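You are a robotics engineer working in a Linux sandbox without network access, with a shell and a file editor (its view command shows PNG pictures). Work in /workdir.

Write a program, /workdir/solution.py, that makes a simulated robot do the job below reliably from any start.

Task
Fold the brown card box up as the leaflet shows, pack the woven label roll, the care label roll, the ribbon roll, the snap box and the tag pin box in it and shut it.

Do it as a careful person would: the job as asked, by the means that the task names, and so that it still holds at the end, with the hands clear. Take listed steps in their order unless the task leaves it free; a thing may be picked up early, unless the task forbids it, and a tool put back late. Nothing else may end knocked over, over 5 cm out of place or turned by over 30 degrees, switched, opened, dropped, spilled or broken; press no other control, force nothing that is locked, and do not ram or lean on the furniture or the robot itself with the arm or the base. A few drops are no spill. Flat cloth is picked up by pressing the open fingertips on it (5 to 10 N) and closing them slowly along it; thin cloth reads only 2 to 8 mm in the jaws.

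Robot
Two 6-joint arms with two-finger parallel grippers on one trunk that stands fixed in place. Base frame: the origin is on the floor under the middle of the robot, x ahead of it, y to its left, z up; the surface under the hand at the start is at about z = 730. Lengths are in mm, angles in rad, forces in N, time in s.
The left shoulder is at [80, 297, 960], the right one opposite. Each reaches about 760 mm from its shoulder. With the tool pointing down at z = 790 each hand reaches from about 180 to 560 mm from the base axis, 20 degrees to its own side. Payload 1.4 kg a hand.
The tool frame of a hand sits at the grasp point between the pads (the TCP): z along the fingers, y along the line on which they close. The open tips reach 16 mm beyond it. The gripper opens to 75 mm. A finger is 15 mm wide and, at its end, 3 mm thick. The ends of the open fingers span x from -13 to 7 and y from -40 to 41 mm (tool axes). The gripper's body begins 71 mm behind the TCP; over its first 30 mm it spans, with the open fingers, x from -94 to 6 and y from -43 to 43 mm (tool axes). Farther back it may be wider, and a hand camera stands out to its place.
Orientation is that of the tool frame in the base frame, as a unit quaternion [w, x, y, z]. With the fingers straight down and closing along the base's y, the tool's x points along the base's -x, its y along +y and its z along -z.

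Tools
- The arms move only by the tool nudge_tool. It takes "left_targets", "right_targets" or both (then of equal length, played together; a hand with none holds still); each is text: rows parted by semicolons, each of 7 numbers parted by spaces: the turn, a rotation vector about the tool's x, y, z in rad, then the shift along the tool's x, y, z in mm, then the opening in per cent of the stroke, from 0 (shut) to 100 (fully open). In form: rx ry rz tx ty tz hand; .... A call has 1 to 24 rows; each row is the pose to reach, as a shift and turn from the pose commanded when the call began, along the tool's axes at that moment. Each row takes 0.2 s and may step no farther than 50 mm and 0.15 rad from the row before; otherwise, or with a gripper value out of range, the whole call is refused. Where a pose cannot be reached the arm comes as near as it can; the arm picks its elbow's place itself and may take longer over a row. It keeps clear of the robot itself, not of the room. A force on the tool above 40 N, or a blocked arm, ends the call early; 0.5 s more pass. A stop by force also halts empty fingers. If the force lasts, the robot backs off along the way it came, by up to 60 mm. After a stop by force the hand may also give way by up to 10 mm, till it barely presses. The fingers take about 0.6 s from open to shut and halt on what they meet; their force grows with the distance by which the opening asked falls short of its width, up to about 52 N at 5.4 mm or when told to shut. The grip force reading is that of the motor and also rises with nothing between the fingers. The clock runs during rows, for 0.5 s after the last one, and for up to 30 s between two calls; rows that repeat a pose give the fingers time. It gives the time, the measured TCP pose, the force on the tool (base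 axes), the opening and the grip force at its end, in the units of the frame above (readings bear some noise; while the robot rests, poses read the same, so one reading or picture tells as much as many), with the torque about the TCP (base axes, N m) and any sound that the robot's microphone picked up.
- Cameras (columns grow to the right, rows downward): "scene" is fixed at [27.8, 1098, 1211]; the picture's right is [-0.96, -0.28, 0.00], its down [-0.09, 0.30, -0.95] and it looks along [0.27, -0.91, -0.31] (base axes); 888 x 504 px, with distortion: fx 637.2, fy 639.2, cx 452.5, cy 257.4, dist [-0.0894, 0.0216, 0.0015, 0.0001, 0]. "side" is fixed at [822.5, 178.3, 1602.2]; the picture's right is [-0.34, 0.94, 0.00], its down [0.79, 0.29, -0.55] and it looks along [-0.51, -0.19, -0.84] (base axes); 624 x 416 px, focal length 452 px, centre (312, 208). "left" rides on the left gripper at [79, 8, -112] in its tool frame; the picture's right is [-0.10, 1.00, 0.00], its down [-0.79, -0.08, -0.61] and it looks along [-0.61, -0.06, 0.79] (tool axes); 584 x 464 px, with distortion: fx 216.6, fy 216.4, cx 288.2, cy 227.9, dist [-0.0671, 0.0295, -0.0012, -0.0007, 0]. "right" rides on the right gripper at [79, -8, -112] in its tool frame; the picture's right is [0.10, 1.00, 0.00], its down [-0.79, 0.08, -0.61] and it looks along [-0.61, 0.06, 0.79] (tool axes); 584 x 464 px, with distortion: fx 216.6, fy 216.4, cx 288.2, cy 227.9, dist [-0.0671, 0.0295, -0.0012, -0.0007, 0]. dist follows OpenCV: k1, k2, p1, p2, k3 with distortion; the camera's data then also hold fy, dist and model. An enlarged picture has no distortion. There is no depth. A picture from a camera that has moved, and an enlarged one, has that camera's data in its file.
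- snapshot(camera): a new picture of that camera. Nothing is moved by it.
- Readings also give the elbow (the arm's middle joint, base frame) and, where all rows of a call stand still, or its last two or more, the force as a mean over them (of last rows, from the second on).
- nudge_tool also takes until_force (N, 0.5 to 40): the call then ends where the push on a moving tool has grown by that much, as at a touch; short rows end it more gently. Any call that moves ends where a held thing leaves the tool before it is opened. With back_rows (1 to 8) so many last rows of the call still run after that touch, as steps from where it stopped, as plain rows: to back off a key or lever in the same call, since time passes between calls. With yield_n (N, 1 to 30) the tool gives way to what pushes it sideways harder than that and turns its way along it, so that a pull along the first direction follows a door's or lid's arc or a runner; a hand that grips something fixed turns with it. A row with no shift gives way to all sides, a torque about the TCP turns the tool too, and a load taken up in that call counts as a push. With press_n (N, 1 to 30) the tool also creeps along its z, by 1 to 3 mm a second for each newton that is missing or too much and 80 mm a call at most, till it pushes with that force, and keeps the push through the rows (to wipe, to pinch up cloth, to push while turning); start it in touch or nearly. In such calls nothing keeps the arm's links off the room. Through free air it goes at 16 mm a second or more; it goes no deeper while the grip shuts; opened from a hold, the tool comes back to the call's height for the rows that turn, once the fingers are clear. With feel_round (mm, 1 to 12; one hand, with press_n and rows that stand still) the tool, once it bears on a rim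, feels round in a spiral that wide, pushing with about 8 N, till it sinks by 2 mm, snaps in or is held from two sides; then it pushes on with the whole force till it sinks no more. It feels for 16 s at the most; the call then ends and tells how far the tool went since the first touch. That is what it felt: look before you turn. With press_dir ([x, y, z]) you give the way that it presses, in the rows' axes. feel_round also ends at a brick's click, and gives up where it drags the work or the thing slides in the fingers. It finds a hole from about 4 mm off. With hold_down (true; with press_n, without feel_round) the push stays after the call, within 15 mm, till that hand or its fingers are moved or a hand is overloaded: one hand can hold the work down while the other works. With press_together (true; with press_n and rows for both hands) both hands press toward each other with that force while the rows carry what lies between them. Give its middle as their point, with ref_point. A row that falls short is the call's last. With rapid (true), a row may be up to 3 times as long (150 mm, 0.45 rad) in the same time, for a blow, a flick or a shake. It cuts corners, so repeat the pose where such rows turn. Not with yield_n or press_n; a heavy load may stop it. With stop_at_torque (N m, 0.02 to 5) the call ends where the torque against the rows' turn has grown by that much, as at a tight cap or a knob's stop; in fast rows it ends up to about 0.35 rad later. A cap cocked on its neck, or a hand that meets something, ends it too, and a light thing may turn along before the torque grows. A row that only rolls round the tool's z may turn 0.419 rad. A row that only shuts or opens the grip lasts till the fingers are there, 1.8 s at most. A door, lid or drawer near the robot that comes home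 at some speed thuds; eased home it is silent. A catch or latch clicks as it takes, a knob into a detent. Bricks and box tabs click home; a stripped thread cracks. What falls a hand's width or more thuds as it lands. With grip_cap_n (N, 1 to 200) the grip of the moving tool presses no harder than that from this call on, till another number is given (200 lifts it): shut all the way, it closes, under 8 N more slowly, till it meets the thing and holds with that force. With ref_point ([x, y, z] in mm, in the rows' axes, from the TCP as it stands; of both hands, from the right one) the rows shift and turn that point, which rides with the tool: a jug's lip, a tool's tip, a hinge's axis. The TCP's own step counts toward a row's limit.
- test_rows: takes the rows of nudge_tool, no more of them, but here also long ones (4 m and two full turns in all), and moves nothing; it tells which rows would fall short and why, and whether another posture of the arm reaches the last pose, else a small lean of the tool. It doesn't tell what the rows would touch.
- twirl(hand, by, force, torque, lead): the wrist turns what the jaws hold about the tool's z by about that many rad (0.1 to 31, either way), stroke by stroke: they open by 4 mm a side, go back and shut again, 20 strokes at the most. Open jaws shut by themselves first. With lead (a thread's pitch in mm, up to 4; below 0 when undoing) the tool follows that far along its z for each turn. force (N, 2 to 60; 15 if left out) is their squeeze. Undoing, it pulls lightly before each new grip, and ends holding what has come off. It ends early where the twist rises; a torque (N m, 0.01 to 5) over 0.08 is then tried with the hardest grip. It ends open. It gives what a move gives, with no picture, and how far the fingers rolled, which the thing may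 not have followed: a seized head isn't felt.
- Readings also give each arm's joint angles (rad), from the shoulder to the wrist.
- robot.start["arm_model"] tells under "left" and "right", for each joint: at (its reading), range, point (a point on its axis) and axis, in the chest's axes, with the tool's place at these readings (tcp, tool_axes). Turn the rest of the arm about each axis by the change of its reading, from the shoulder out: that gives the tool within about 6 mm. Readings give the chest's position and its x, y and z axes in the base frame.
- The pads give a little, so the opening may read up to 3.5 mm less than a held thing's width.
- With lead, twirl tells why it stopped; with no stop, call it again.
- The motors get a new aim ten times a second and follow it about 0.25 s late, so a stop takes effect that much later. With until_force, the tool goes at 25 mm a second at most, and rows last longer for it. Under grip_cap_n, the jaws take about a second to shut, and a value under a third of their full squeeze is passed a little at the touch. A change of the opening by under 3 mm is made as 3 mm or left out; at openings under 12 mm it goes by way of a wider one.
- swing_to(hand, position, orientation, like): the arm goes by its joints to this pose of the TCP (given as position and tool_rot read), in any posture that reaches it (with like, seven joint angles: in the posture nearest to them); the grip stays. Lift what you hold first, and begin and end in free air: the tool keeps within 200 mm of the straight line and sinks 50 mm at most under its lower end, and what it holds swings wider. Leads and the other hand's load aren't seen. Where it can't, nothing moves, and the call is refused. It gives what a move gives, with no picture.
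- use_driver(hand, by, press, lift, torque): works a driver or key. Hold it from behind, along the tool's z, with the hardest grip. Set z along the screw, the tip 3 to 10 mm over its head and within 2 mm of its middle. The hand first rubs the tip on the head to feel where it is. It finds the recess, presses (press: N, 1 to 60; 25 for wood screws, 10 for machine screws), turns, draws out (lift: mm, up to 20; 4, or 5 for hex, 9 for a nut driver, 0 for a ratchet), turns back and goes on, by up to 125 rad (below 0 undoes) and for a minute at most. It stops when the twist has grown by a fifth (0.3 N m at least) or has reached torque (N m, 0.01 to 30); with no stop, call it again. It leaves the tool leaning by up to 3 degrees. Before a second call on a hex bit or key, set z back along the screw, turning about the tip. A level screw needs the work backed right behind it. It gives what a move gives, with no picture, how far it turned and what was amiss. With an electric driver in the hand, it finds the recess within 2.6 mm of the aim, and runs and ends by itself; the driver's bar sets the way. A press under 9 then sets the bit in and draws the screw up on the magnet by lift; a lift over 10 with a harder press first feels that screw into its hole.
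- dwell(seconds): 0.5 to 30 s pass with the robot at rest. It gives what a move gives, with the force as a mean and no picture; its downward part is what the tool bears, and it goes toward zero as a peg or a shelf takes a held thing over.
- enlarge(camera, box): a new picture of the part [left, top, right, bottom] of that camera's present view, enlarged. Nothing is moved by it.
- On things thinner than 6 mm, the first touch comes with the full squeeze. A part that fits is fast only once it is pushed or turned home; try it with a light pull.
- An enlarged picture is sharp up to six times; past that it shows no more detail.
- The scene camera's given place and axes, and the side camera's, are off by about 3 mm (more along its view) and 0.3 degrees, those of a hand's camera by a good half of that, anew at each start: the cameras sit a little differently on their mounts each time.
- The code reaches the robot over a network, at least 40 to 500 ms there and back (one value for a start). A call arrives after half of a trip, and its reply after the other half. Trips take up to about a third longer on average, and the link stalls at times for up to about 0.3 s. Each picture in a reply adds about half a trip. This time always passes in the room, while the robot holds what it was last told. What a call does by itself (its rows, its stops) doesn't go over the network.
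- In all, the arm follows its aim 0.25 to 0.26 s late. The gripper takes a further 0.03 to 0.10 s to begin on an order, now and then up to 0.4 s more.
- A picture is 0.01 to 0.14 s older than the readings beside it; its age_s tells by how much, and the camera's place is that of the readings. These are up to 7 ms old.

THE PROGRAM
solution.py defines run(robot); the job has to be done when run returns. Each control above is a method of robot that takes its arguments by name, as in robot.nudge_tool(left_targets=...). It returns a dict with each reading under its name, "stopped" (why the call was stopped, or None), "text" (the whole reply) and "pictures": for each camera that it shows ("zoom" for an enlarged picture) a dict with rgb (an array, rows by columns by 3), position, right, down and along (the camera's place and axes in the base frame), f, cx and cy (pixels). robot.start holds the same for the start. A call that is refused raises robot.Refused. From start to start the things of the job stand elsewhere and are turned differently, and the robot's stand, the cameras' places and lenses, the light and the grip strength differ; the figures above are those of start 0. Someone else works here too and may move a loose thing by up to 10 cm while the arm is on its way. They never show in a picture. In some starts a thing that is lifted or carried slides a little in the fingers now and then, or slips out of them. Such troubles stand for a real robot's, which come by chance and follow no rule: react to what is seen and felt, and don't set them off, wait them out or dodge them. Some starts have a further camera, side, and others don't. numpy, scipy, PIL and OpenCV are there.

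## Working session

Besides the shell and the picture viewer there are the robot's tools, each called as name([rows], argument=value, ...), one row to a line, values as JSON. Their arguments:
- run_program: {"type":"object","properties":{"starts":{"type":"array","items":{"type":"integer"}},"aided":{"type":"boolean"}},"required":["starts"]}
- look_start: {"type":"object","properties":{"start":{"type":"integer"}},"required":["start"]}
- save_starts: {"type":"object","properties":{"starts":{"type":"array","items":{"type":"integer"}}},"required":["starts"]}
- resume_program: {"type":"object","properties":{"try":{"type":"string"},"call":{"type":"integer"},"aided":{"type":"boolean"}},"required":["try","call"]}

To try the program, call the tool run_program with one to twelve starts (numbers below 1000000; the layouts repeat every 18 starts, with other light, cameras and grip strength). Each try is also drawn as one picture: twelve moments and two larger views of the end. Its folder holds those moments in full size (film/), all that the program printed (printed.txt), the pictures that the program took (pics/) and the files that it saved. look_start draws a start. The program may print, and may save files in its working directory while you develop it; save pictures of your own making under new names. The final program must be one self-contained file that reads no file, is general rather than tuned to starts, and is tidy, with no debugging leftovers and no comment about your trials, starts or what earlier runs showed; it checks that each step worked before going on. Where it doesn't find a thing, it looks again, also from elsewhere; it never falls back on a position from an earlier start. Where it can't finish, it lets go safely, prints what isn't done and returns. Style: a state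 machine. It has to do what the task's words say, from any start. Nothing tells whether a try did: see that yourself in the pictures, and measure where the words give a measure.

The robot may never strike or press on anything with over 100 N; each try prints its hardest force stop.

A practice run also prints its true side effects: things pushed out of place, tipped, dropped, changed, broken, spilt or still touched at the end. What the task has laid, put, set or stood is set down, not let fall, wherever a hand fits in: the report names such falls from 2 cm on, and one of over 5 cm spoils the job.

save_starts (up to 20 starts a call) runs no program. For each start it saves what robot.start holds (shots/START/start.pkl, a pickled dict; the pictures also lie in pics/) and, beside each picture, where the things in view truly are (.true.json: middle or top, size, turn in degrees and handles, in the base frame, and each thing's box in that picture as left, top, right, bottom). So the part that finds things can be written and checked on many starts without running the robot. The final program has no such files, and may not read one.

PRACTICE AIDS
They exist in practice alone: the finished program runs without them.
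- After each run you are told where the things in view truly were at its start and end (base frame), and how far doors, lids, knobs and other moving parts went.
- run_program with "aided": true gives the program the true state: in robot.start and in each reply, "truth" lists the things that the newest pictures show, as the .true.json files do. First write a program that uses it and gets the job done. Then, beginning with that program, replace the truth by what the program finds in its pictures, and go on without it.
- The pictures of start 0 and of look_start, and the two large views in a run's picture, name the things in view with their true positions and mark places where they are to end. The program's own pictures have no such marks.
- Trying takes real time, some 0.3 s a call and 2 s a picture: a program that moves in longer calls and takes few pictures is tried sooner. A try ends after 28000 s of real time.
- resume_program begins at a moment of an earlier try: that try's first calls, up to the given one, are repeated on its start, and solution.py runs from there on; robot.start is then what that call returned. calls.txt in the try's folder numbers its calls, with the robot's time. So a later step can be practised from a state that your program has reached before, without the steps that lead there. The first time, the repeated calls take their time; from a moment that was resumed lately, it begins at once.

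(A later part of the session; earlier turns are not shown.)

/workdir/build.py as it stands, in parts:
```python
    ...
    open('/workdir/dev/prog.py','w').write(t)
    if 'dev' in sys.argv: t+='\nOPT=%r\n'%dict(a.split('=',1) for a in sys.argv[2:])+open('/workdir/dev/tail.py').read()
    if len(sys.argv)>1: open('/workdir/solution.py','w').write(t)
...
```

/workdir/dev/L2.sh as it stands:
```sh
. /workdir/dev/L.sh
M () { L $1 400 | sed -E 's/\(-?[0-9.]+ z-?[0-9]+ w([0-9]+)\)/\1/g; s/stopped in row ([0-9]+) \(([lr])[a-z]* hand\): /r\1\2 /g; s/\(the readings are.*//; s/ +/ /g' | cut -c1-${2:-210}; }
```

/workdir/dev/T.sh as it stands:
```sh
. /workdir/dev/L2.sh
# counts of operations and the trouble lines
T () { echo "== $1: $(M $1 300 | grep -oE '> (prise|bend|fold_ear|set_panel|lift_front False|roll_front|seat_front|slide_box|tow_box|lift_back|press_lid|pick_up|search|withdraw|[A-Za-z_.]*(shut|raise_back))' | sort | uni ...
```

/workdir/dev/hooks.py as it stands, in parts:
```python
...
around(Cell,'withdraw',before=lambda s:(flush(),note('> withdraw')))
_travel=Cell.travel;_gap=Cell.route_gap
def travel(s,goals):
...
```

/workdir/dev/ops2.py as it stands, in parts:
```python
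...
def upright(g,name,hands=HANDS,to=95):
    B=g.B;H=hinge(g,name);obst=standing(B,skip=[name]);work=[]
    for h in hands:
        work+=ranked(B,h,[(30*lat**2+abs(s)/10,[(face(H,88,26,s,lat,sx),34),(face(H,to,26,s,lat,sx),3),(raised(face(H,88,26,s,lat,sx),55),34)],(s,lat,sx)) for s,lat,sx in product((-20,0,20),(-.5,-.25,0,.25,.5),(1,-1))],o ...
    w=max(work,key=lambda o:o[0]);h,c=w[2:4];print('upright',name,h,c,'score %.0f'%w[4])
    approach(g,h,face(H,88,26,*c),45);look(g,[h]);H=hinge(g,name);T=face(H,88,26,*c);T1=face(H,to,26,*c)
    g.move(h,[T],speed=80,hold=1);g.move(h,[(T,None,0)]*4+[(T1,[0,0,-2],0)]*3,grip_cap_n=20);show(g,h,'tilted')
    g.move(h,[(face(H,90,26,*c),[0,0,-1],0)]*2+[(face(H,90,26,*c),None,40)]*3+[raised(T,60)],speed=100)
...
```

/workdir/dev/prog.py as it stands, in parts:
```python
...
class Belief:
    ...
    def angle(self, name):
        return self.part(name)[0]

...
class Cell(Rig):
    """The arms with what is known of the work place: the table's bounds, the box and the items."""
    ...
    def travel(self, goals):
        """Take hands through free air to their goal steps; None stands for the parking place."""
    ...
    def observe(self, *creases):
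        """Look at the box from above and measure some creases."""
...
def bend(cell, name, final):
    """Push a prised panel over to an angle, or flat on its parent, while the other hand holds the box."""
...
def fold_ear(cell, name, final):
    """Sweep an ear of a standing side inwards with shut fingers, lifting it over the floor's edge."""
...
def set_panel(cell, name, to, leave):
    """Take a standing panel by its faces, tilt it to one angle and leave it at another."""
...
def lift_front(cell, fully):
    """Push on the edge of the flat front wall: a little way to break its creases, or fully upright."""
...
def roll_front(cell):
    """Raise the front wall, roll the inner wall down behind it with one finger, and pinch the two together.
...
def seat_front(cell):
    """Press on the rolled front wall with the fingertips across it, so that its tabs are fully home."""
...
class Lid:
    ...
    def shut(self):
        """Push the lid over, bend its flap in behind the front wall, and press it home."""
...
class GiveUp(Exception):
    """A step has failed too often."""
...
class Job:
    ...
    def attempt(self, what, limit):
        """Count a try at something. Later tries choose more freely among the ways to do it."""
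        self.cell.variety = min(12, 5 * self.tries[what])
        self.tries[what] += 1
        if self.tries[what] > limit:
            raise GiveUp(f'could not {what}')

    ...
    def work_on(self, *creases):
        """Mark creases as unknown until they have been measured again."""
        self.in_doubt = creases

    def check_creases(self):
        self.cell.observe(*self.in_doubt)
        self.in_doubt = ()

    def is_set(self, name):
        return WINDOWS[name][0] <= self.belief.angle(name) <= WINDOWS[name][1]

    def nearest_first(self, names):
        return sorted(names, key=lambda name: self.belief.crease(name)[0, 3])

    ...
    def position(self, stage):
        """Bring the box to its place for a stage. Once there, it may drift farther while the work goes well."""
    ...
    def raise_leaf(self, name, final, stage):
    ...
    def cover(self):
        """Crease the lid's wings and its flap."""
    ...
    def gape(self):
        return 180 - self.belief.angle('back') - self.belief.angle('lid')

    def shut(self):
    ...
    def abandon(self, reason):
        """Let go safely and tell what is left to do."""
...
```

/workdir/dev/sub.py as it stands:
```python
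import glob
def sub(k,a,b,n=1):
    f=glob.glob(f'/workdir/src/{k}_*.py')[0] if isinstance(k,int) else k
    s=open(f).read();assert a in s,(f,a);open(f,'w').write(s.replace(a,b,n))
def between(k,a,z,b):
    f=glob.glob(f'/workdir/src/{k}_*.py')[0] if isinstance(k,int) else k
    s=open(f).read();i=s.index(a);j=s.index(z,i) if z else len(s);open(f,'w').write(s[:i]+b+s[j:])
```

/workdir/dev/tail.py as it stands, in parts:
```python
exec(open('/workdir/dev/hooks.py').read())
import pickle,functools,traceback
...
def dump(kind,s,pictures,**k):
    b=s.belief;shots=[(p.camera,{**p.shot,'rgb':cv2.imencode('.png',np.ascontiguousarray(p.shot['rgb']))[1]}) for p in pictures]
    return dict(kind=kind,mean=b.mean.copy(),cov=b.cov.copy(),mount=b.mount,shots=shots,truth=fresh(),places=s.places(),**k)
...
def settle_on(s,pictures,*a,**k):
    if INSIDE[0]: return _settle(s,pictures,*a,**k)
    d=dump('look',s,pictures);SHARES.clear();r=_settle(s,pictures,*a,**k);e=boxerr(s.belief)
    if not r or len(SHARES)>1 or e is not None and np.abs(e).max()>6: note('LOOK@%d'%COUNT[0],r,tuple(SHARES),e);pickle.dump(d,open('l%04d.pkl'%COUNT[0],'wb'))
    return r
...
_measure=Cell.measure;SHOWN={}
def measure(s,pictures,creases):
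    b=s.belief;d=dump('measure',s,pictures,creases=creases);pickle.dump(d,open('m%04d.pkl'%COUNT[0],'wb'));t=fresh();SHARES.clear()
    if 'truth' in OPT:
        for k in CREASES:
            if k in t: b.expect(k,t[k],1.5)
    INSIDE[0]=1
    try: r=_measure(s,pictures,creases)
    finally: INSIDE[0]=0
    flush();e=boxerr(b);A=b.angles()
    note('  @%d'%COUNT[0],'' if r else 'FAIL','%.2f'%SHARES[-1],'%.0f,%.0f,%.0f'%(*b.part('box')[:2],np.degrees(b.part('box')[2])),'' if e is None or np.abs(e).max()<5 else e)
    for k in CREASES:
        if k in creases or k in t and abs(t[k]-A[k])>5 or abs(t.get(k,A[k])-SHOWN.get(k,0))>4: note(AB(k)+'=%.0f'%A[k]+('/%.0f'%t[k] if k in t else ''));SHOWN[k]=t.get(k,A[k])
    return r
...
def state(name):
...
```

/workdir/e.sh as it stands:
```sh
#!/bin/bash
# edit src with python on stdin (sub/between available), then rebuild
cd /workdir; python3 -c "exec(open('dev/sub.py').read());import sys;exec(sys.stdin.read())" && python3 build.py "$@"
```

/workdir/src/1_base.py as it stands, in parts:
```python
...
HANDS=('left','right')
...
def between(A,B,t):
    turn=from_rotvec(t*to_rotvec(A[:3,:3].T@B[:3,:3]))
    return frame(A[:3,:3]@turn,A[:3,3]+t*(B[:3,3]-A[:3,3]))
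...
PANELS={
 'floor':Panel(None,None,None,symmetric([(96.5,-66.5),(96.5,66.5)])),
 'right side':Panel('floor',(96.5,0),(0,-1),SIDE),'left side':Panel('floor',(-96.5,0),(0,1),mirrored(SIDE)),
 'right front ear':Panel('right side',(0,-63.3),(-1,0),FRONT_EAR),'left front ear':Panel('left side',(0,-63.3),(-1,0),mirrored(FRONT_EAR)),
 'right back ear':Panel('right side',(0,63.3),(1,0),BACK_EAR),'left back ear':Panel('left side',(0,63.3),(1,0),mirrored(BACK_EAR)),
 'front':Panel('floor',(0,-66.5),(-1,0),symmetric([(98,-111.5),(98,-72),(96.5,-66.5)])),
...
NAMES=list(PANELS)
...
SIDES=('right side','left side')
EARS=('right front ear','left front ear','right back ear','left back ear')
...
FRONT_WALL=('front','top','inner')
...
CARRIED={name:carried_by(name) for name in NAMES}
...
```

```bash
cd /workdir && python3 - <<'EOF'
import re
p='dev/hooks.py';s=open(p).read();i=s.index('_travel=Cell.travel');open(p,'w').write(s[:i])
p='dev/tail.py';s=open(p).read()
s=s.replace("if not r or len(SHARES)>1 or","if r<0.7 or len(SHARES)>1 or")
s=s.replace("def measure(s,pictures,creases):","def measure(s,pictures,creases,least):").replace("try: r=_measure(s,pictures,creases)","try: r=_measure(s,pictures,creases,least)")
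s=s.replace("d=dump('measure',s,pictures,creases=creases)","d=dump('measure',s,pictures,creases=creases,least=least)")
open(p,'w').write(s)
EOF
grep -n "measure\|settle_on" dev/mtest.py dev/dry.py; cat dev/dry.py | head -60; grep -n "def fit" -A28 src/2_pictures.py; grep -n "def standing" -A10 src/2_pictures.py; grep -n "^CARRIED\|^SIDES\|^EARS\|^COVER\|^FRONT_WALL\|^WINGS" src/*.py
```

```text
dev/mtest.py:1:"""mtest.py globs tol [keep]: run Cell.measure on dumps (glob of run or run/mNNNN), report errors"""
dev/mtest.py:10:    e=b.angles();t0=time.process_time();S=[];fit=b.fit;b.fit=lambda *a,**k:(S.append(fit(*a,**k)),S[-1])[1];r=c.measure(P,cr);A=b.angles()
dev/dry.py:26:Cell.measure=lambda *a:True
"""python3 dev/dry.py N...: kinematic dry run of dev/prog.py with perfect sight"""
import sys,pickle,json,glob,traceback,time
exec(compile(open('/workdir/dev/prog.py').read(),'/workdir/dev/prog.py','exec'));exec(open('/workdir/dev/hooks.py').read())
def things(n):
    return{t['name']:t for f in sorted(glob.glob(f'/workdir/shots/{n}/pics/*.true.json')) for t in json.load(open(f))['things']}
class Fake:
    class Refused(Exception): pass
    def __init__(s,n):
        s.n=n;s.start=pickle.load(open(f'/workdir/shots/{n}/start.pkl','rb'));s.things=things(n);s.rows=s.calls=s.pics=0
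        s.items={k:frame(rot_z(np.radians(t['yaw'])),[*t['centre'][:2],TABLE]) for k,t in s.things.items() if k in ITEMS}
def call(s,name,**a):
    f=s.robot;f.calls+=1;r=dict(s.reply,stopped=None,text='')
    for h in HANDS:
        if h+'_targets' in a: f.rows+=a[h+'_targets'].count(';')/(1+(OTHER[h]+'_targets' in a))+1
        q=s.wanted[h].q;T=forward(h,q);w=s.wanted[h].width
        r.update({h+'_position':T[:3,3],h+'_tool_rot':np.roll(Rotation.from_matrix(T[:3,:3]).as_quat(),1),h+'_joint angles':np.insert(q,2,0),h+'_gripper_width':w or 58})
    if a.get('grip_cap_n')==55: s.clicks=2
    s.reply=r;return r
Rig.call=call
class P:
    joints=None;camera='scene';reported=frame(p=[400,0,1000])
def snapshot(s,c): s.robot.pics+=1;p=P();p.camera=c;return p
Rig.snapshot=snapshot
Belief.fit=Belief.align=lambda *a,**k:1
Belief.locate=lambda s,*a:(np.r_[F.things['brown card box']['centre'][:2],np.radians(F.things['brown card box']['yaw'])],1)
Cell.measure=lambda *a:True
is_held=lambda *a:True
find_table_edge=lambda *a:[232,226,243,242,238,228,234,238,224,243,284,225,290,222,240,292,242,224][F.n%18]
def spot_items(cell,p,names,*a): return{n:(1.3,F.items[n]) for n in names}
around(None,'set_down',lambda r,cell,*a:F.items.update(cell.places()))
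def fresh(n):
    global F;F=Fake(n);return Job(F)
if __name__=='__main__':
    for n in map(int,sys.argv[1:]):
        t=time.time();j=fresh(n)
        try: j.run()
        except GiveUp as e: flush();print('GIVEUP',e)
        except Exception: flush();print(''.join(traceback.format_exc().splitlines(True)[-8:]))
        flush();print(f'== {n}: calls {F.calls} rows {F.rows:.0f} pics {F.pics} cpu {time.time()-t:.0f} edge {j.cell.near_edge:.0f}')
180:    def fit(self,pictures,reaches=(20,13,8,5,4,3),least=0.55,start=None,ignored=()):
181-        """Fit the box's outline. The result is kept if that share of it matches; the share is returned."""
182-        x=self.mean if start is None else start;prior=np.linalg.inv(self.cov)
183-        for reach in reaches:
184-            matches=[];unhidden=0
185-            for picture in pictures:
186-                panels,points,pixels,normals,weights=picture.silhouette(self.view(picture,x),self.angles(x),ignored)
187-                if len(panels)<6: continue
188-                offsets,found,free=picture.card_edges(pixels,normals,reach);unhidden+=free.sum()
189-                targets=pixels+normals*offsets[:,None]
190-                if found.sum()>3: matches.append((picture,*(a[found] for a in(panels,points,normals,targets,weights))))
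191-            for width in(max(0.8,reach/2.5),max(0.8,reach/4.5)):
192-                information=prior.copy();gradient=prior@(x-self.mean);matched=0
193-                for picture,panels,points,normals,targets,weights in matches:
194-                    pixels,J=self.linearise(picture,x,panels,points,normals);miss=((pixels-targets)*normals).sum(1)
195-                    trust=weights/(1+(miss/width)**2)**2/(4*width**2)
196-                    information+=J.T@(J*trust[:,None]);gradient+=J.T@(trust*miss);matched+=(np.abs(miss)<1.5).sum()
197-                x=x-np.linalg.solve(information,gradient)
198-        share=matched/max(unhidden,50)
199-        if share>=least:
200-            cov=np.linalg.inv(information);self.mean,self.cov=x,(cov+cov.T)/2
201-        return share
202-    def align(self,picture):
203-        """Fit a picture of the flat blank by a camera that may be far from where it is thought to be."""
204-        mean,cov=self.mean,self.cov;located=mean.copy();located[self.index['box']]=self.locate([picture],0.25)[0]
205-        for start in(located,mean):
206-            self.cov=25*cov;self.fit([picture],(30,20,13,8,5,4),0.7,start)
207-            rough,self.mean,self.cov=self.mean,mean,cov
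208-            if self.fit([picture],(5,4,3),0.8,rough)>=0.8: return True
135:    def standing(self,changes=(),skip=()):
136-        """Points on those parts of the box that rise above the table."""
137-        points=fold_points(panel_frames({**self.angles(),**dict(changes)}),FACE_PANEL,FACE_POINT)
138-        kept=(points[:,2]>6)&~np.isin(FACE_PANEL,[NAMES.index(name) for name in skip])
139-        return apply(self.box(),points[kept])
140-    def stand(self,x=None):
141-        chest=frame(p=[60,0,960]);return chest@twist_frame(self.part('stand',x))@inverse(chest)
142-    def joint_error(self,hand,q,x=None):
143-        T,points,axes=arm_chain(hand,q);centre=(points[4]+T[:3,3])/2
144-        return self.part('offset '+hand,x)+SAG*(np.cross(centre-points,-UP)*axes).sum(1)/300
145-    def true_pose(self,hand,q,x=None,slack=0):
src/1_base.py:140:SIDES=('right side','left side')
src/1_base.py:141:EARS=('right front ear','left front ear','right back ear','left back ear')
src/1_base.py:142:WINGS=('right wing','left wing')
src/1_base.py:143:FRONT_WALL=('front','top','inner')
src/1_base.py:144:COVER=('back','lid','flap')+WINGS
src/1_base.py:156:CARRIED={name:carried_by(name) for name in NAMES}
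```

```bash
cd /workdir && ./e.sh dev calls=1200 <<'EOF'
between(8,"    def sides(self):","    def cover(self):",'''    def can_lie_flat(self,side): return all(self.belief.angle(ear)<45 for ear in EARS if PANELS[ear].parent==side)
    def sides(self):
        for name,stage in zip(self.nearest_first(SIDES),('near side','walls')):
            if not self.is_set(name) and self.can_lie_flat(name): self.raise_leaf(name,170,stage);return self.sides
        return self.ears
    def leaning_side(self):
        """A side that leans out too far for its ears to be worked on, while there is hope of righting it."""
        limits={name:72 if self.tries[f'right the {name}']<3 else 55 for name in SIDES}
        return next((name for name in SIDES if self.belief.angle(name)<limits[name]),None)
    def right_side(self,name):
        self.attempt(f'right the {name}',7);self.work_on(name)
        if self.belief.angle(name)<58: bend(self.cell,name,97)
        else: set_panel(self.cell,name,95,90)
        self.check_creases()
    def ears(self):
        """Turn the four ears in, and leave the sides upright."""
        if side:=self.leaning_side():
            if self.can_lie_flat(side): return self.sides
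            self.right_side(side);return self.ears
        for name in EARS[::-1]:
            if not self.is_set(name) and(self.tries[f'fold the {name}']<4 or self.belief.angle(name)<65):
                self.attempt(f'fold the {name}',8);self.position('walls');self.work_on(*(NAMES[i] for i in CARRIED[PANELS[name].parent]))
                fold_ear(self.cell,name,158 if 'front' in name else 161);self.check_creases()
                return self.ears
        for name in SIDES:
            if abs(self.belief.angle(name)-90.5)>(5.5,10,15,99)[min(3,self.tries[f'right the {name}'])]:
                self.right_side(name);return self.ears
        return self.front
    def front(self):
        """Raise the front wall, and roll it over the ears until its tabs click."""
        cell,belief=self.cell,self.belief
        if side:=self.leaning_side(): self.right_side(side);return self.front
        self.attempt('lock the front wall',12);self.position('front');self.work_on(*FRONT_WALL)
        if belief.angle('front')<20: lift_front(cell,False);lift_front(cell,True)
        elif belief.angle('front')<=80 or not cell.clicks:
            roll_front(cell)
            if not cell.clicks: self.work_on(*FRONT_WALL,*SIDES)
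        self.check_creases()
        if belief.angle('front')<=80: return self.front
        self.work_on('front');seat_front(cell);self.check_creases();self.tries['seat the front wall']+=1
        is_locked=belief.angle('front')>80 and(cell.clicks or self.tries['seat the front wall']>2)
        return self.cover if is_locked else self.front
''')
sub(8,'''        self.attempt('shut the lid',8)
        if self.gape()>50: self.position('contents')
        self.work_on('back','lid','flap')
''','''        self.attempt('shut the lid',8)
        if self.tries['shut the lid']==1: self.cell.observe('back','lid','flap')
        if self.gape()>50: self.position('contents')
        self.work_on('back','lid','flap')
''')
sub(8,'''        self.cell.travel(dict.fromkeys(HANDS))
        return None''','''        self.cell.observe(*SIDES);self.cell.travel(dict.fromkeys(HANDS))
        if self.leaning_side(): raise GiveUp('a side of the box leans out')
        return None''')
sub(8,"""print(f'Not done: {reason} (state {self.state.__name__}). The box is not shut. Still to pack: {unpacked}.')""",
"""lid='shut' if self.gape()<6 else 'open'
        print(f'Not done: {reason} (state {self.state.__name__}). The lid is {lid}. Still to pack: {unpacked}.')""")
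sub(8,"""    except GiveUp as reason: job.abandon(reason)""","""    except GiveUp as reason: job.abandon(reason)""")
sub(8,"""            except Trouble as trouble:
                print""","""            except(Trouble,ArithmeticError,LookupError,ValueError) as trouble:
                print""")
sub(6,"TUCKED=117",'"# The flap is bent this far so that its edge passes behind the front wall."\nTUCKED=117')
sub(5,"AMPLE_GAP=12",'"# A route through free air gains nothing from more clearance than this."\nAMPLE_GAP=12')
EOF
cd dev && time python3 dry.py 34 2>&1 | cut -c1-200 | tail -50
```

```text
3506 lines; long: [1094, 1222, 2753, 3052]
> prise right side R s25 (0,0,1,0) = True
> bend right side 170 R s25 (25,-0.15,1,0.2) L s25 ([445 119 747 z -0.2 -0.4],16.6) gap41
> slide_box [372.   42.    3.2] L s22 ((0,-140),left,0,0,9) R s25 ((0,200),right,0,0,9) gap162
> prise left side L s25 (48,0,1,0) = True
> bend left side 170 L s16 (25,-0.15,1,0.12) R s25 ([346 -51 748 z 0.0 0.3],17.3) gap32
> fold_ear left back ear 161 R s25 (R,0.4,23.5) L s25 ([314 132 749 z 0.0 -0.0],1.3) gap40
> fold_ear right back ear 161 R s24 (R,0,22) L s25 ([364 137 749 z 0.0 -0.0],0.65) gap36
> fold_ear left front ear 158 L s25 (R,0.8,19.6) R s25 ([385 -107 749 z 0.0 0.0],0) gap41
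> fold_ear right front ear 158 L s25 (R,0.8,23.1) R s25 ([435 -103 749 z 0.0 0.0],0) gap34
> slide_box [374.   12.    3.2] L s25 ((0,-140),left,0,0,9) R s25 ((0,200),right,0,0,9) gap141
> lift_front False L s19 (0,0,1,0) R s25 ([374 -35 749 z 0.2 0.2],2.65) gap48
> lift_front True L s19 (0,0,1,0) R s25 ([377 -38 748 z 0.0 0.3],5.42) gap35
> roll_front L s8 (0,0,1,0) R s16 ([374 -33 747 z 0.2 0.5],7.3) gap28
> seat_front L s25 (0,0,1)
> tow_box [395.  105.    3.4] L s25 (0,0,-1,0)
> prise right wing R s25 (0,0,1,0) = True
> bend right wing 170 R s24 (26,0,-1,0.2) L s16 ([431 -5 747 z -0.1 -0.5],6.65) gap36
> tow_box [382.   92.    3.1] L s25 (0,0,-1,0)
> prise left wing R s25 (-13,0,-1,0) = True
> bend left wing 170 R s25 (-26,0.3,-1,0.2) L s17 ([304 -21 748 z -0.0 -0.3],5.3) gap23
> prise flap R s25 (0,0,-1,0) = True
> bend flap 125 R s25 (55,-0.15,-1,0.2) L s25 ([321 -30 748 z -0.0 -0.3],25.3) gap26
> tow_box [380.   25.    3.2] L s25 (0,0,-1,0)
> lift_back R s25 (right wing,-15,-1) L s25 ([412 30 747 z -0.1 -0.5],6.65) gap27
> lid False R s25 (0,0,-1,0) L s25 (0,0,-1,0) gap117
hold woven label roll slot (right,8,3.67) s14
> pick_up (woven label roll,right,8,3.67)
> set_down [539 -385 730 z 0.0 0.0] None way n26 zmax130 s22 to [382 -1 733 z 0.0 0.0]
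hold care label roll slot (right,37,0.262) s4
> pick_up (care label roll,right,37,0.262)
> set_down [660 -175 730 z 0.0 0.0] None way n16 zmax129 s23 to [438 5 733 z 0.0 0.0]
hold ribbon roll slot (right,31,5.76) s-5
hold ribbon roll spot (right,31,5.76) s14
> pick_up (ribbon roll,right,31,5.76)
> set_down [645 -274 730 z 0.0 0.0] way n6 zmax34 s25 to [555 -270 730 z 0.0 0.0]
hold ribbon roll slot (right,8,4.97) s5
> pick_up (ribbon roll,right,8,4.97)
> set_down [555 -270 730 z 0.0 0.0] None way n24 zmax130 s18 to [326 -3 733 z 0.0 0.0]
hold snap box slot (left,24,4.71) s14
> pick_up (snap box,left,24,4.71)
> set_down [591 174 730 z 0.0 0.0] None way n14 zmax62 s22 to [340 49 733 z 0.0 0.0]
hold tag pin box slot (left,47,3.14) s-13
hold tag pin box spot (left,47,3.14) s7
> pick_up (tag pin box,left,47,3.14)
> set_down [659 33 730 z 0.0 0.0] way n8 zmax59 s13 to [567 138 730 z 0.0 0.0]
hold tag pin box slot (left,24,1.57) s14
> pick_up (tag pin box,left,24,1.57)
> set_down [567 138 730 z 0.0 0.0] None way n9 zmax62 s25 to [416 55 733 z 0.0 0.0]
> lid True R s25 (0,0,-1,0) L s20 (0,0,-1,0) gap66
== 34: calls 477 rows 3094 pics 127 cpu 41 edge 242
real	0m41.112s
user	0m41.161s
sys	0m0.124s
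```

run_program(starts=[36,52], aided=true)

```text
start 36: the program ran to its end; ended at 1442 s after 703 calls; force stops 0; side effects: none; picture: runs/125_start36/film.png
truly, at the start (base frame, mm): brown card box middle [298.0, 76.0, 731.0], turned 165.0 degrees; woven label roll middle [548.0, 105.0, 739.0], turned 156.0 degrees; brown card box inside top [297.0, 74.0, 733.0], turned 165.0 degrees; care label roll middle [503.0, 11.0, 740.0], turned -30.0 degrees; ribbon roll middle [464.0, 189.0, 738.0], turned -179.0 degrees; snap box middle [585.0, -54.0, 740.0], turned 93.0 degrees; tag pin box middle [476.0, 308.0, 740.0], turned 46.0 degrees; brown card box inner wall middle [333.0, 212.0, 731.0], turned to 0.0 degrees (shut 90.0, open 0.0); brown card box wall top middle [326.0, 187.0, 731.0], turned to -0.0 degrees (shut 90.0, open 0.0); brown card box front wall middle [320.0, 162.0, 731.0], turned to -0.0 degrees (shut 90.0, open 0.0); brown card box right front ear middle [205.0, 195.0, 731.0], turned to -0.0 degrees (shut 90.0, open 0.0); brown card box left front ear middle [436.0, 135.0, 731.0], turned to -0.0 degrees (shut 90.0, open 0.0); brown card box right side middle [182.0, 106.0, 731.0], turned to 0.0 degrees (shut 90.0, open 0.0); brown card box left side middle [413.0, 46.0, 731.0], turned to 0.0 degrees (shut 90.0, open 0.0); brown card box lid flap middle [234.0, -169.0, 731.0], turned to 0.0 degrees (shut 90.0, open 0.0); brown card box back wall middle [275.0, -11.0, 731.0], turned to -0.0 degrees (shut 90.0, open 0.0)
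truly, at the end (base frame, mm): brown card box middle [376.0, 29.0, 731.0], turned -176.0 degrees; woven label roll middle [317.0, 2.0, 742.0], turned 130.0 degrees; brown card box inside top [376.0, 27.0, 733.0], turned -176.0 degrees; care label roll middle [376.0, 2.0, 743.0], turned -27.0 degrees; ribbon roll middle [434.0, 8.0, 741.0], turned 155.0 degrees; snap box middle [337.0, 50.0, 743.0], turned -177.0 degrees; tag pin box middle [412.0, 60.0, 743.0], turned 4.0 degrees; small square tray middle [270.0, 460.0, 741.0], turned -90.0 degrees; brown card box wall top middle [372.0, 92.0, 777.0], turned to 88.9 degrees (shut 90.0, open 0.0); thread reel middle [315.0, 570.0, 757.0], turned 90.0 degrees; brown card box right front ear middle [304.0, 87.0, 753.0], turned to 89.6 degrees (shut 90.0, open 0.0); brown card box front wall middle [371.0, 95.0, 754.0], turned to 89.4 degrees (shut 90.0, open 0.0); folded yellow t-shirt middle [475.0, 500.0, 761.0], turned -89.0 degrees; brown card box inner wall middle [372.0, 88.0, 755.0], turned to 90.2 degrees (shut 90.0, open 0.0); spare label bundle middle [235.0, 572.0, 742.0], turned -84.0 degrees; brown card box lid flap middle [372.0, 84.0, 752.0], turned to 83.9 degrees (shut 90.0, open 0.0)
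truly, parts that move: brown card box inner wall turns from 90 (shut) to 0 (open) degrees: 0 at the start, -0.9 to 111.3 on the way, 90.2 at the end; brown card box wall top turns from 90 (shut) to 0 (open) degrees: -0 at the start, -0.1 to 99 on the way, 88.9 at the end; brown card box front wall turns from 90 (shut) to 0 (open) degrees: -0 at the start, -0.3 to 90.8 on the way, 89.4 at the end; brown card box right front ear turns from 90 (shut) to 0 (open) degrees: -0 at the start, -78.9 to 167.2 on the way, 89.6 at the end; brown card box left front ear turns from 90 (shut) to 0 (open) degrees: -0 at the start, -27.3 to 161.1 on the way, 89.6 at the end; brown card box right side turns from 90 (shut) to 0 (open) degrees: 0 at the start, 0 to 161.3 on the way, 91.3 at the end; brown card box left side turns from 90 (shut) to 0 (open) degrees: 0 at the start, 0 to 149 on the way, 90.7 at the end; brown card box lid flap turns from 90 (shut) to 0 (open) degrees: 0 at the start, 0 to 127.1 on the way, 83.9 at the end

start 52: the program ran to its end; ended at 1292 s after 638 calls; force stops 0; side effects: none; picture: runs/125_start52/film.png
truly, at the start (base frame, mm): brown card box middle [380.0, -93.0, 731.0], turned -159.0 degrees; woven label roll middle [539.0, -385.0, 739.0], turned 155.0 degrees; brown card box inside top [381.0, -94.0, 733.0], turned -159.0 degrees; care label roll middle [660.0, -175.0, 740.0], turned -3.0 degrees; ribbon roll middle [645.0, -274.0, 738.0], turned 28.0 degrees; snap box middle [578.0, -12.0, 740.0], turned 2.0 degrees; tag pin box middle [659.0, 33.0, 740.0], turned -177.0 degrees; thread reel middle [415.0, 420.0, 757.0], turned 90.0 degrees; spare label bundle middle [335.0, 422.0, 742.0], turned -84.0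 degrees; brown card box right back ear middle [301.0, -218.0, 731.0], turned to 0.0 degrees (shut 90.0, open 0.0); brown card box right lid wing middle [343.0, -296.0, 731.0], turned to 0.0 degrees (shut 90.0, open 0.0); small square tray middle [370.0, 310.0, 741.0], turned -90.0 degrees; brown card box right side middle [269.0, -136.0, 731.0], turned to 0.0 degrees (shut 90.0, open 0.0); brown card box lid middle [443.0, -254.0, 731.0], turned to -0.0 degrees (shut 90.0, open 0.0); brown card box back wall middle [412.0, -176.0, 731.0], turned to -0.0 degrees (shut 90.0, open 0.0); folded yellow t-shirt middle [575.0, 350.0, 761.0], turned -89.0 degrees
truly, at the end (base frame, mm): brown card box middle [378.0, 23.0, 731.0], turned -177.0 degrees; woven label roll middle [375.0, -7.0, 742.0], turned -172.0 degrees; brown card box inside top [379.0, 22.0, 733.0], turned -177.0 degrees; care label roll middle [434.0, -3.0, 743.0], turned -44.0 degrees; ribbon roll middle [321.0, -6.0, 741.0], turned 77.0 degrees; snap box middle [335.0, 52.0, 743.0], turned 3.0 degrees; tag pin box middle [413.0, 53.0, 743.0], turned -178.0 degrees; small square tray middle [370.0, 310.0, 741.0], turned -90.0 degrees; spare label bundle middle [335.0, 422.0, 742.0], turned -84.0 degrees; thread reel middle [415.0, 420.0, 757.0], turned 90.0 degrees; brown card box wall top middle [375.0, 87.0, 777.0], turned to 89.6 degrees (shut 90.0, open 0.0); brown card box right front ear middle [307.0, 83.0, 754.0], turned to 89.6 degrees (shut 90.0, open 0.0); brown card box front wall middle [375.0, 90.0, 754.0], turned to 89.4 degrees (shut 90.0, open 0.0); brown card box inner wall middle [376.0, 83.0, 754.0], turned to 89.8 degrees (shut 90.0, open 0.0); brown card box lid flap middle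 [376.0, 79.0, 752.0], turned to 83.9 degrees (shut 90.0, open 0.0); folded yellow t-shirt middle [575.0, 350.0, 761.0], turned -89.0 degrees
truly, parts that move: brown card box right back ear turns from 90 (shut) to 0 (open) degrees: 0 at the start, -28.5 to 166.9 on the way, 89.8 at the end; brown card box right lid wing turns from 90 (shut) to 0 (open) degrees: 0 at the start, 0 to 172 on the way, 90.5 at the end; brown card box right side turns from 90 (shut) to 0 (open) degrees: 0 at the start, 0 to 149.8 on the way, 89.2 at the end; brown card box lid turns from 90 (shut) to 0 (open) degrees: -0 at the start, -3.9 to 95.4 on the way, 95.4 at the end; brown card box back wall turns from 90 (shut) to 0 (open) degrees: -0 at the start, -0.9 to 90.6 on the way, 87.7 at the end; brown card box left front ear turns from 90 (shut) to 0 (open) degrees: -0 at the start, -27.6 to 161.2 on the way, 89.6 at the end; brown card box front wall turns from 90 (shut) to 0 (open) degrees: -0 at the start, -0.2 to 91.3 on the way, 89.4 at the end; brown card box wall top turns from 90 (shut) to 0 (open) degrees: -0 at the start, -0.1 to 99.1 on the way, 89.6 at the end
```

```bash
cd /workdir; . dev/T.sh; for d in runs/125_*; do T $d; done; M runs/125_start36 170 | grep -E "GAP|LOOK|FAIL|STOP|MISS|ITEM|BLOCK|SHORT" | cut -c1-230;echo; M runs/125_start52 400 | grep -E "GAP|LOOK|FAIL|STOP|MISS|ITEM|BLOCK|SHORT" | cut -c1-230; M runs/125_start52 300 | tail -4
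```

```text
== runs/125_start36: bend6 fold_ear4 lift_back1 lift_front1 pick_up11 prise5 roll_front1 search1 seat_front1 set_panel2 slide_box4 tow_box3 withdraw1 DONE 703 1441.6
> pick_up (tag pin box,left,0,4.71)
pack: the tag pin box has moved
== runs/125_start52: bend5 fold_ear4 lift_back1 lift_front1 pick_up8 prise5 roll_front1 search1 seat_front1 set_panel2 slide_box3 tow_box3 DONE 638 1291.3
> prise right side L s19 (0,0,-1,0) LOOK@111 1 (1) 75 75 65 65 64 75 64 64 62 = True
[123]> bend right side 170 R s25 (25,-0.15,1,0.2) L s17 gap30 LOOK@126 1 (1) 394,20,183 rs=90/89 rfe=-40/-41 rbe=-41/-41
[184]> fold_ear left back ear 161 R s25 (R,0.4,22.2) L s25 gap49 LOOK@187 1.02 (1.02) 377,46,186 ls=75/74 lfe=-14/-13 lbe=90/90
[214]> fold_ear left front ear 158 L s25 (R,0.4,19) R s25 gap36 LOOK@217 0.789 (0.789) 380,46,186 [6.5 0.5 0 ] ls=74/73 lfe=88/89 lbe=90/90
[244]> set_panel right side 95 R s24 (0,0,-1,0) LOOK@247 1 (1) 378,42,186 rs=91
> lift_front False L s25 (0,0,1,0) R s25 gap41 LOOK@278 0.986 (0.986) 
[299]> roll_front L s25 (-15,0,1,0) R s17 gap26 STOP@307 r2l the held t @317 heard: click, click 378,14,185 ls=92 front=88/90 top=82/80 inner=70/99
> pick_up (snap box,right,31,4.71) ITEM@340 sb 1.53 [9 -2] 1.5 ITEM@342 sb 1.53 [9 -2] 1.5
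> tow_box L s25 (0,0,-1,0) LOOK@356 1.01 (1.01) [8.1 -0.2 0.6] 397,104,195 
[381]> bend right wing 170 R s23 (13,-0.15,-1,0.12) L s14 gap33 LOOK@385 0.956 (0.956) 391,104,195 rw=100/97
[399]> tow_box L s25 (0,0,-1,0) LOOK@402 0.935 (0.935) [6.5 0.8 0.7] 380,94,177 
> set_down None way n25 zmax130 s14 to [340 50 733] LOOK@607 0.714 (0.714) [6.4 0.5 0.2] sb [38 -27] 380,26,184 sb [38 -23]
> set_down None way n12 zmax62 s25 to [416 54 733] LOOK@656 0.79 (0.79) [6.4 -1.8 0.5] tpb [-38 -27] 380,26,184 tpb [-40 -31] [665] 378,26,184 back=42 lid=1/1 flap=65/66
> lid True R s25 (0,0,-1,0) L s9 (0,0,-1,0) gap61 LOOK@682 1.02 (1.02) [6.3 0.4 -0 ] [692] 381,29,184 back=86/87 lid=95/96 flap=92/84 381,30,184 rs=92 ls=91 flap=92/84

> search ITEM@33 wlr 1.94 [9 -3] 0 ITEM@37 wlr 2.03 [9 2] 0 ITEM@37 clr 1.37 [9 6] 0 = ()
[258]> roll_front L s7 (-15,0,1,0) R s18 gap28 STOP@271 r3l the held t @280 heard: click, click 377,16,-175 ls=91 front=88/89 top=65/80 inner=89/99
> pick_up (woven label roll,right,8,0.262) ITEM@461 wlr 2.06 [9 6] 0 ITEM@463 wlr 2.08 [9 6] 0
> pick_up (tag pin box,left,16,4.71)
> set_down None way n8 zmax62 s25 to [415 55 733] tpb [-38 -27] 379,25,-176 tpb [-37 -31] [603] 380,24,-176 back=42 lid=8/7 flap=50/54
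> lid True R s25 (0,0,-1,0) L s6 (0,0,-1,0) gap59 [627] 380,24,-176 back=86/88 lid=95/95 flap=92/84 379,26,-176 rs=90 ls=91 flap=92/84
DONE 638 1291.3
```

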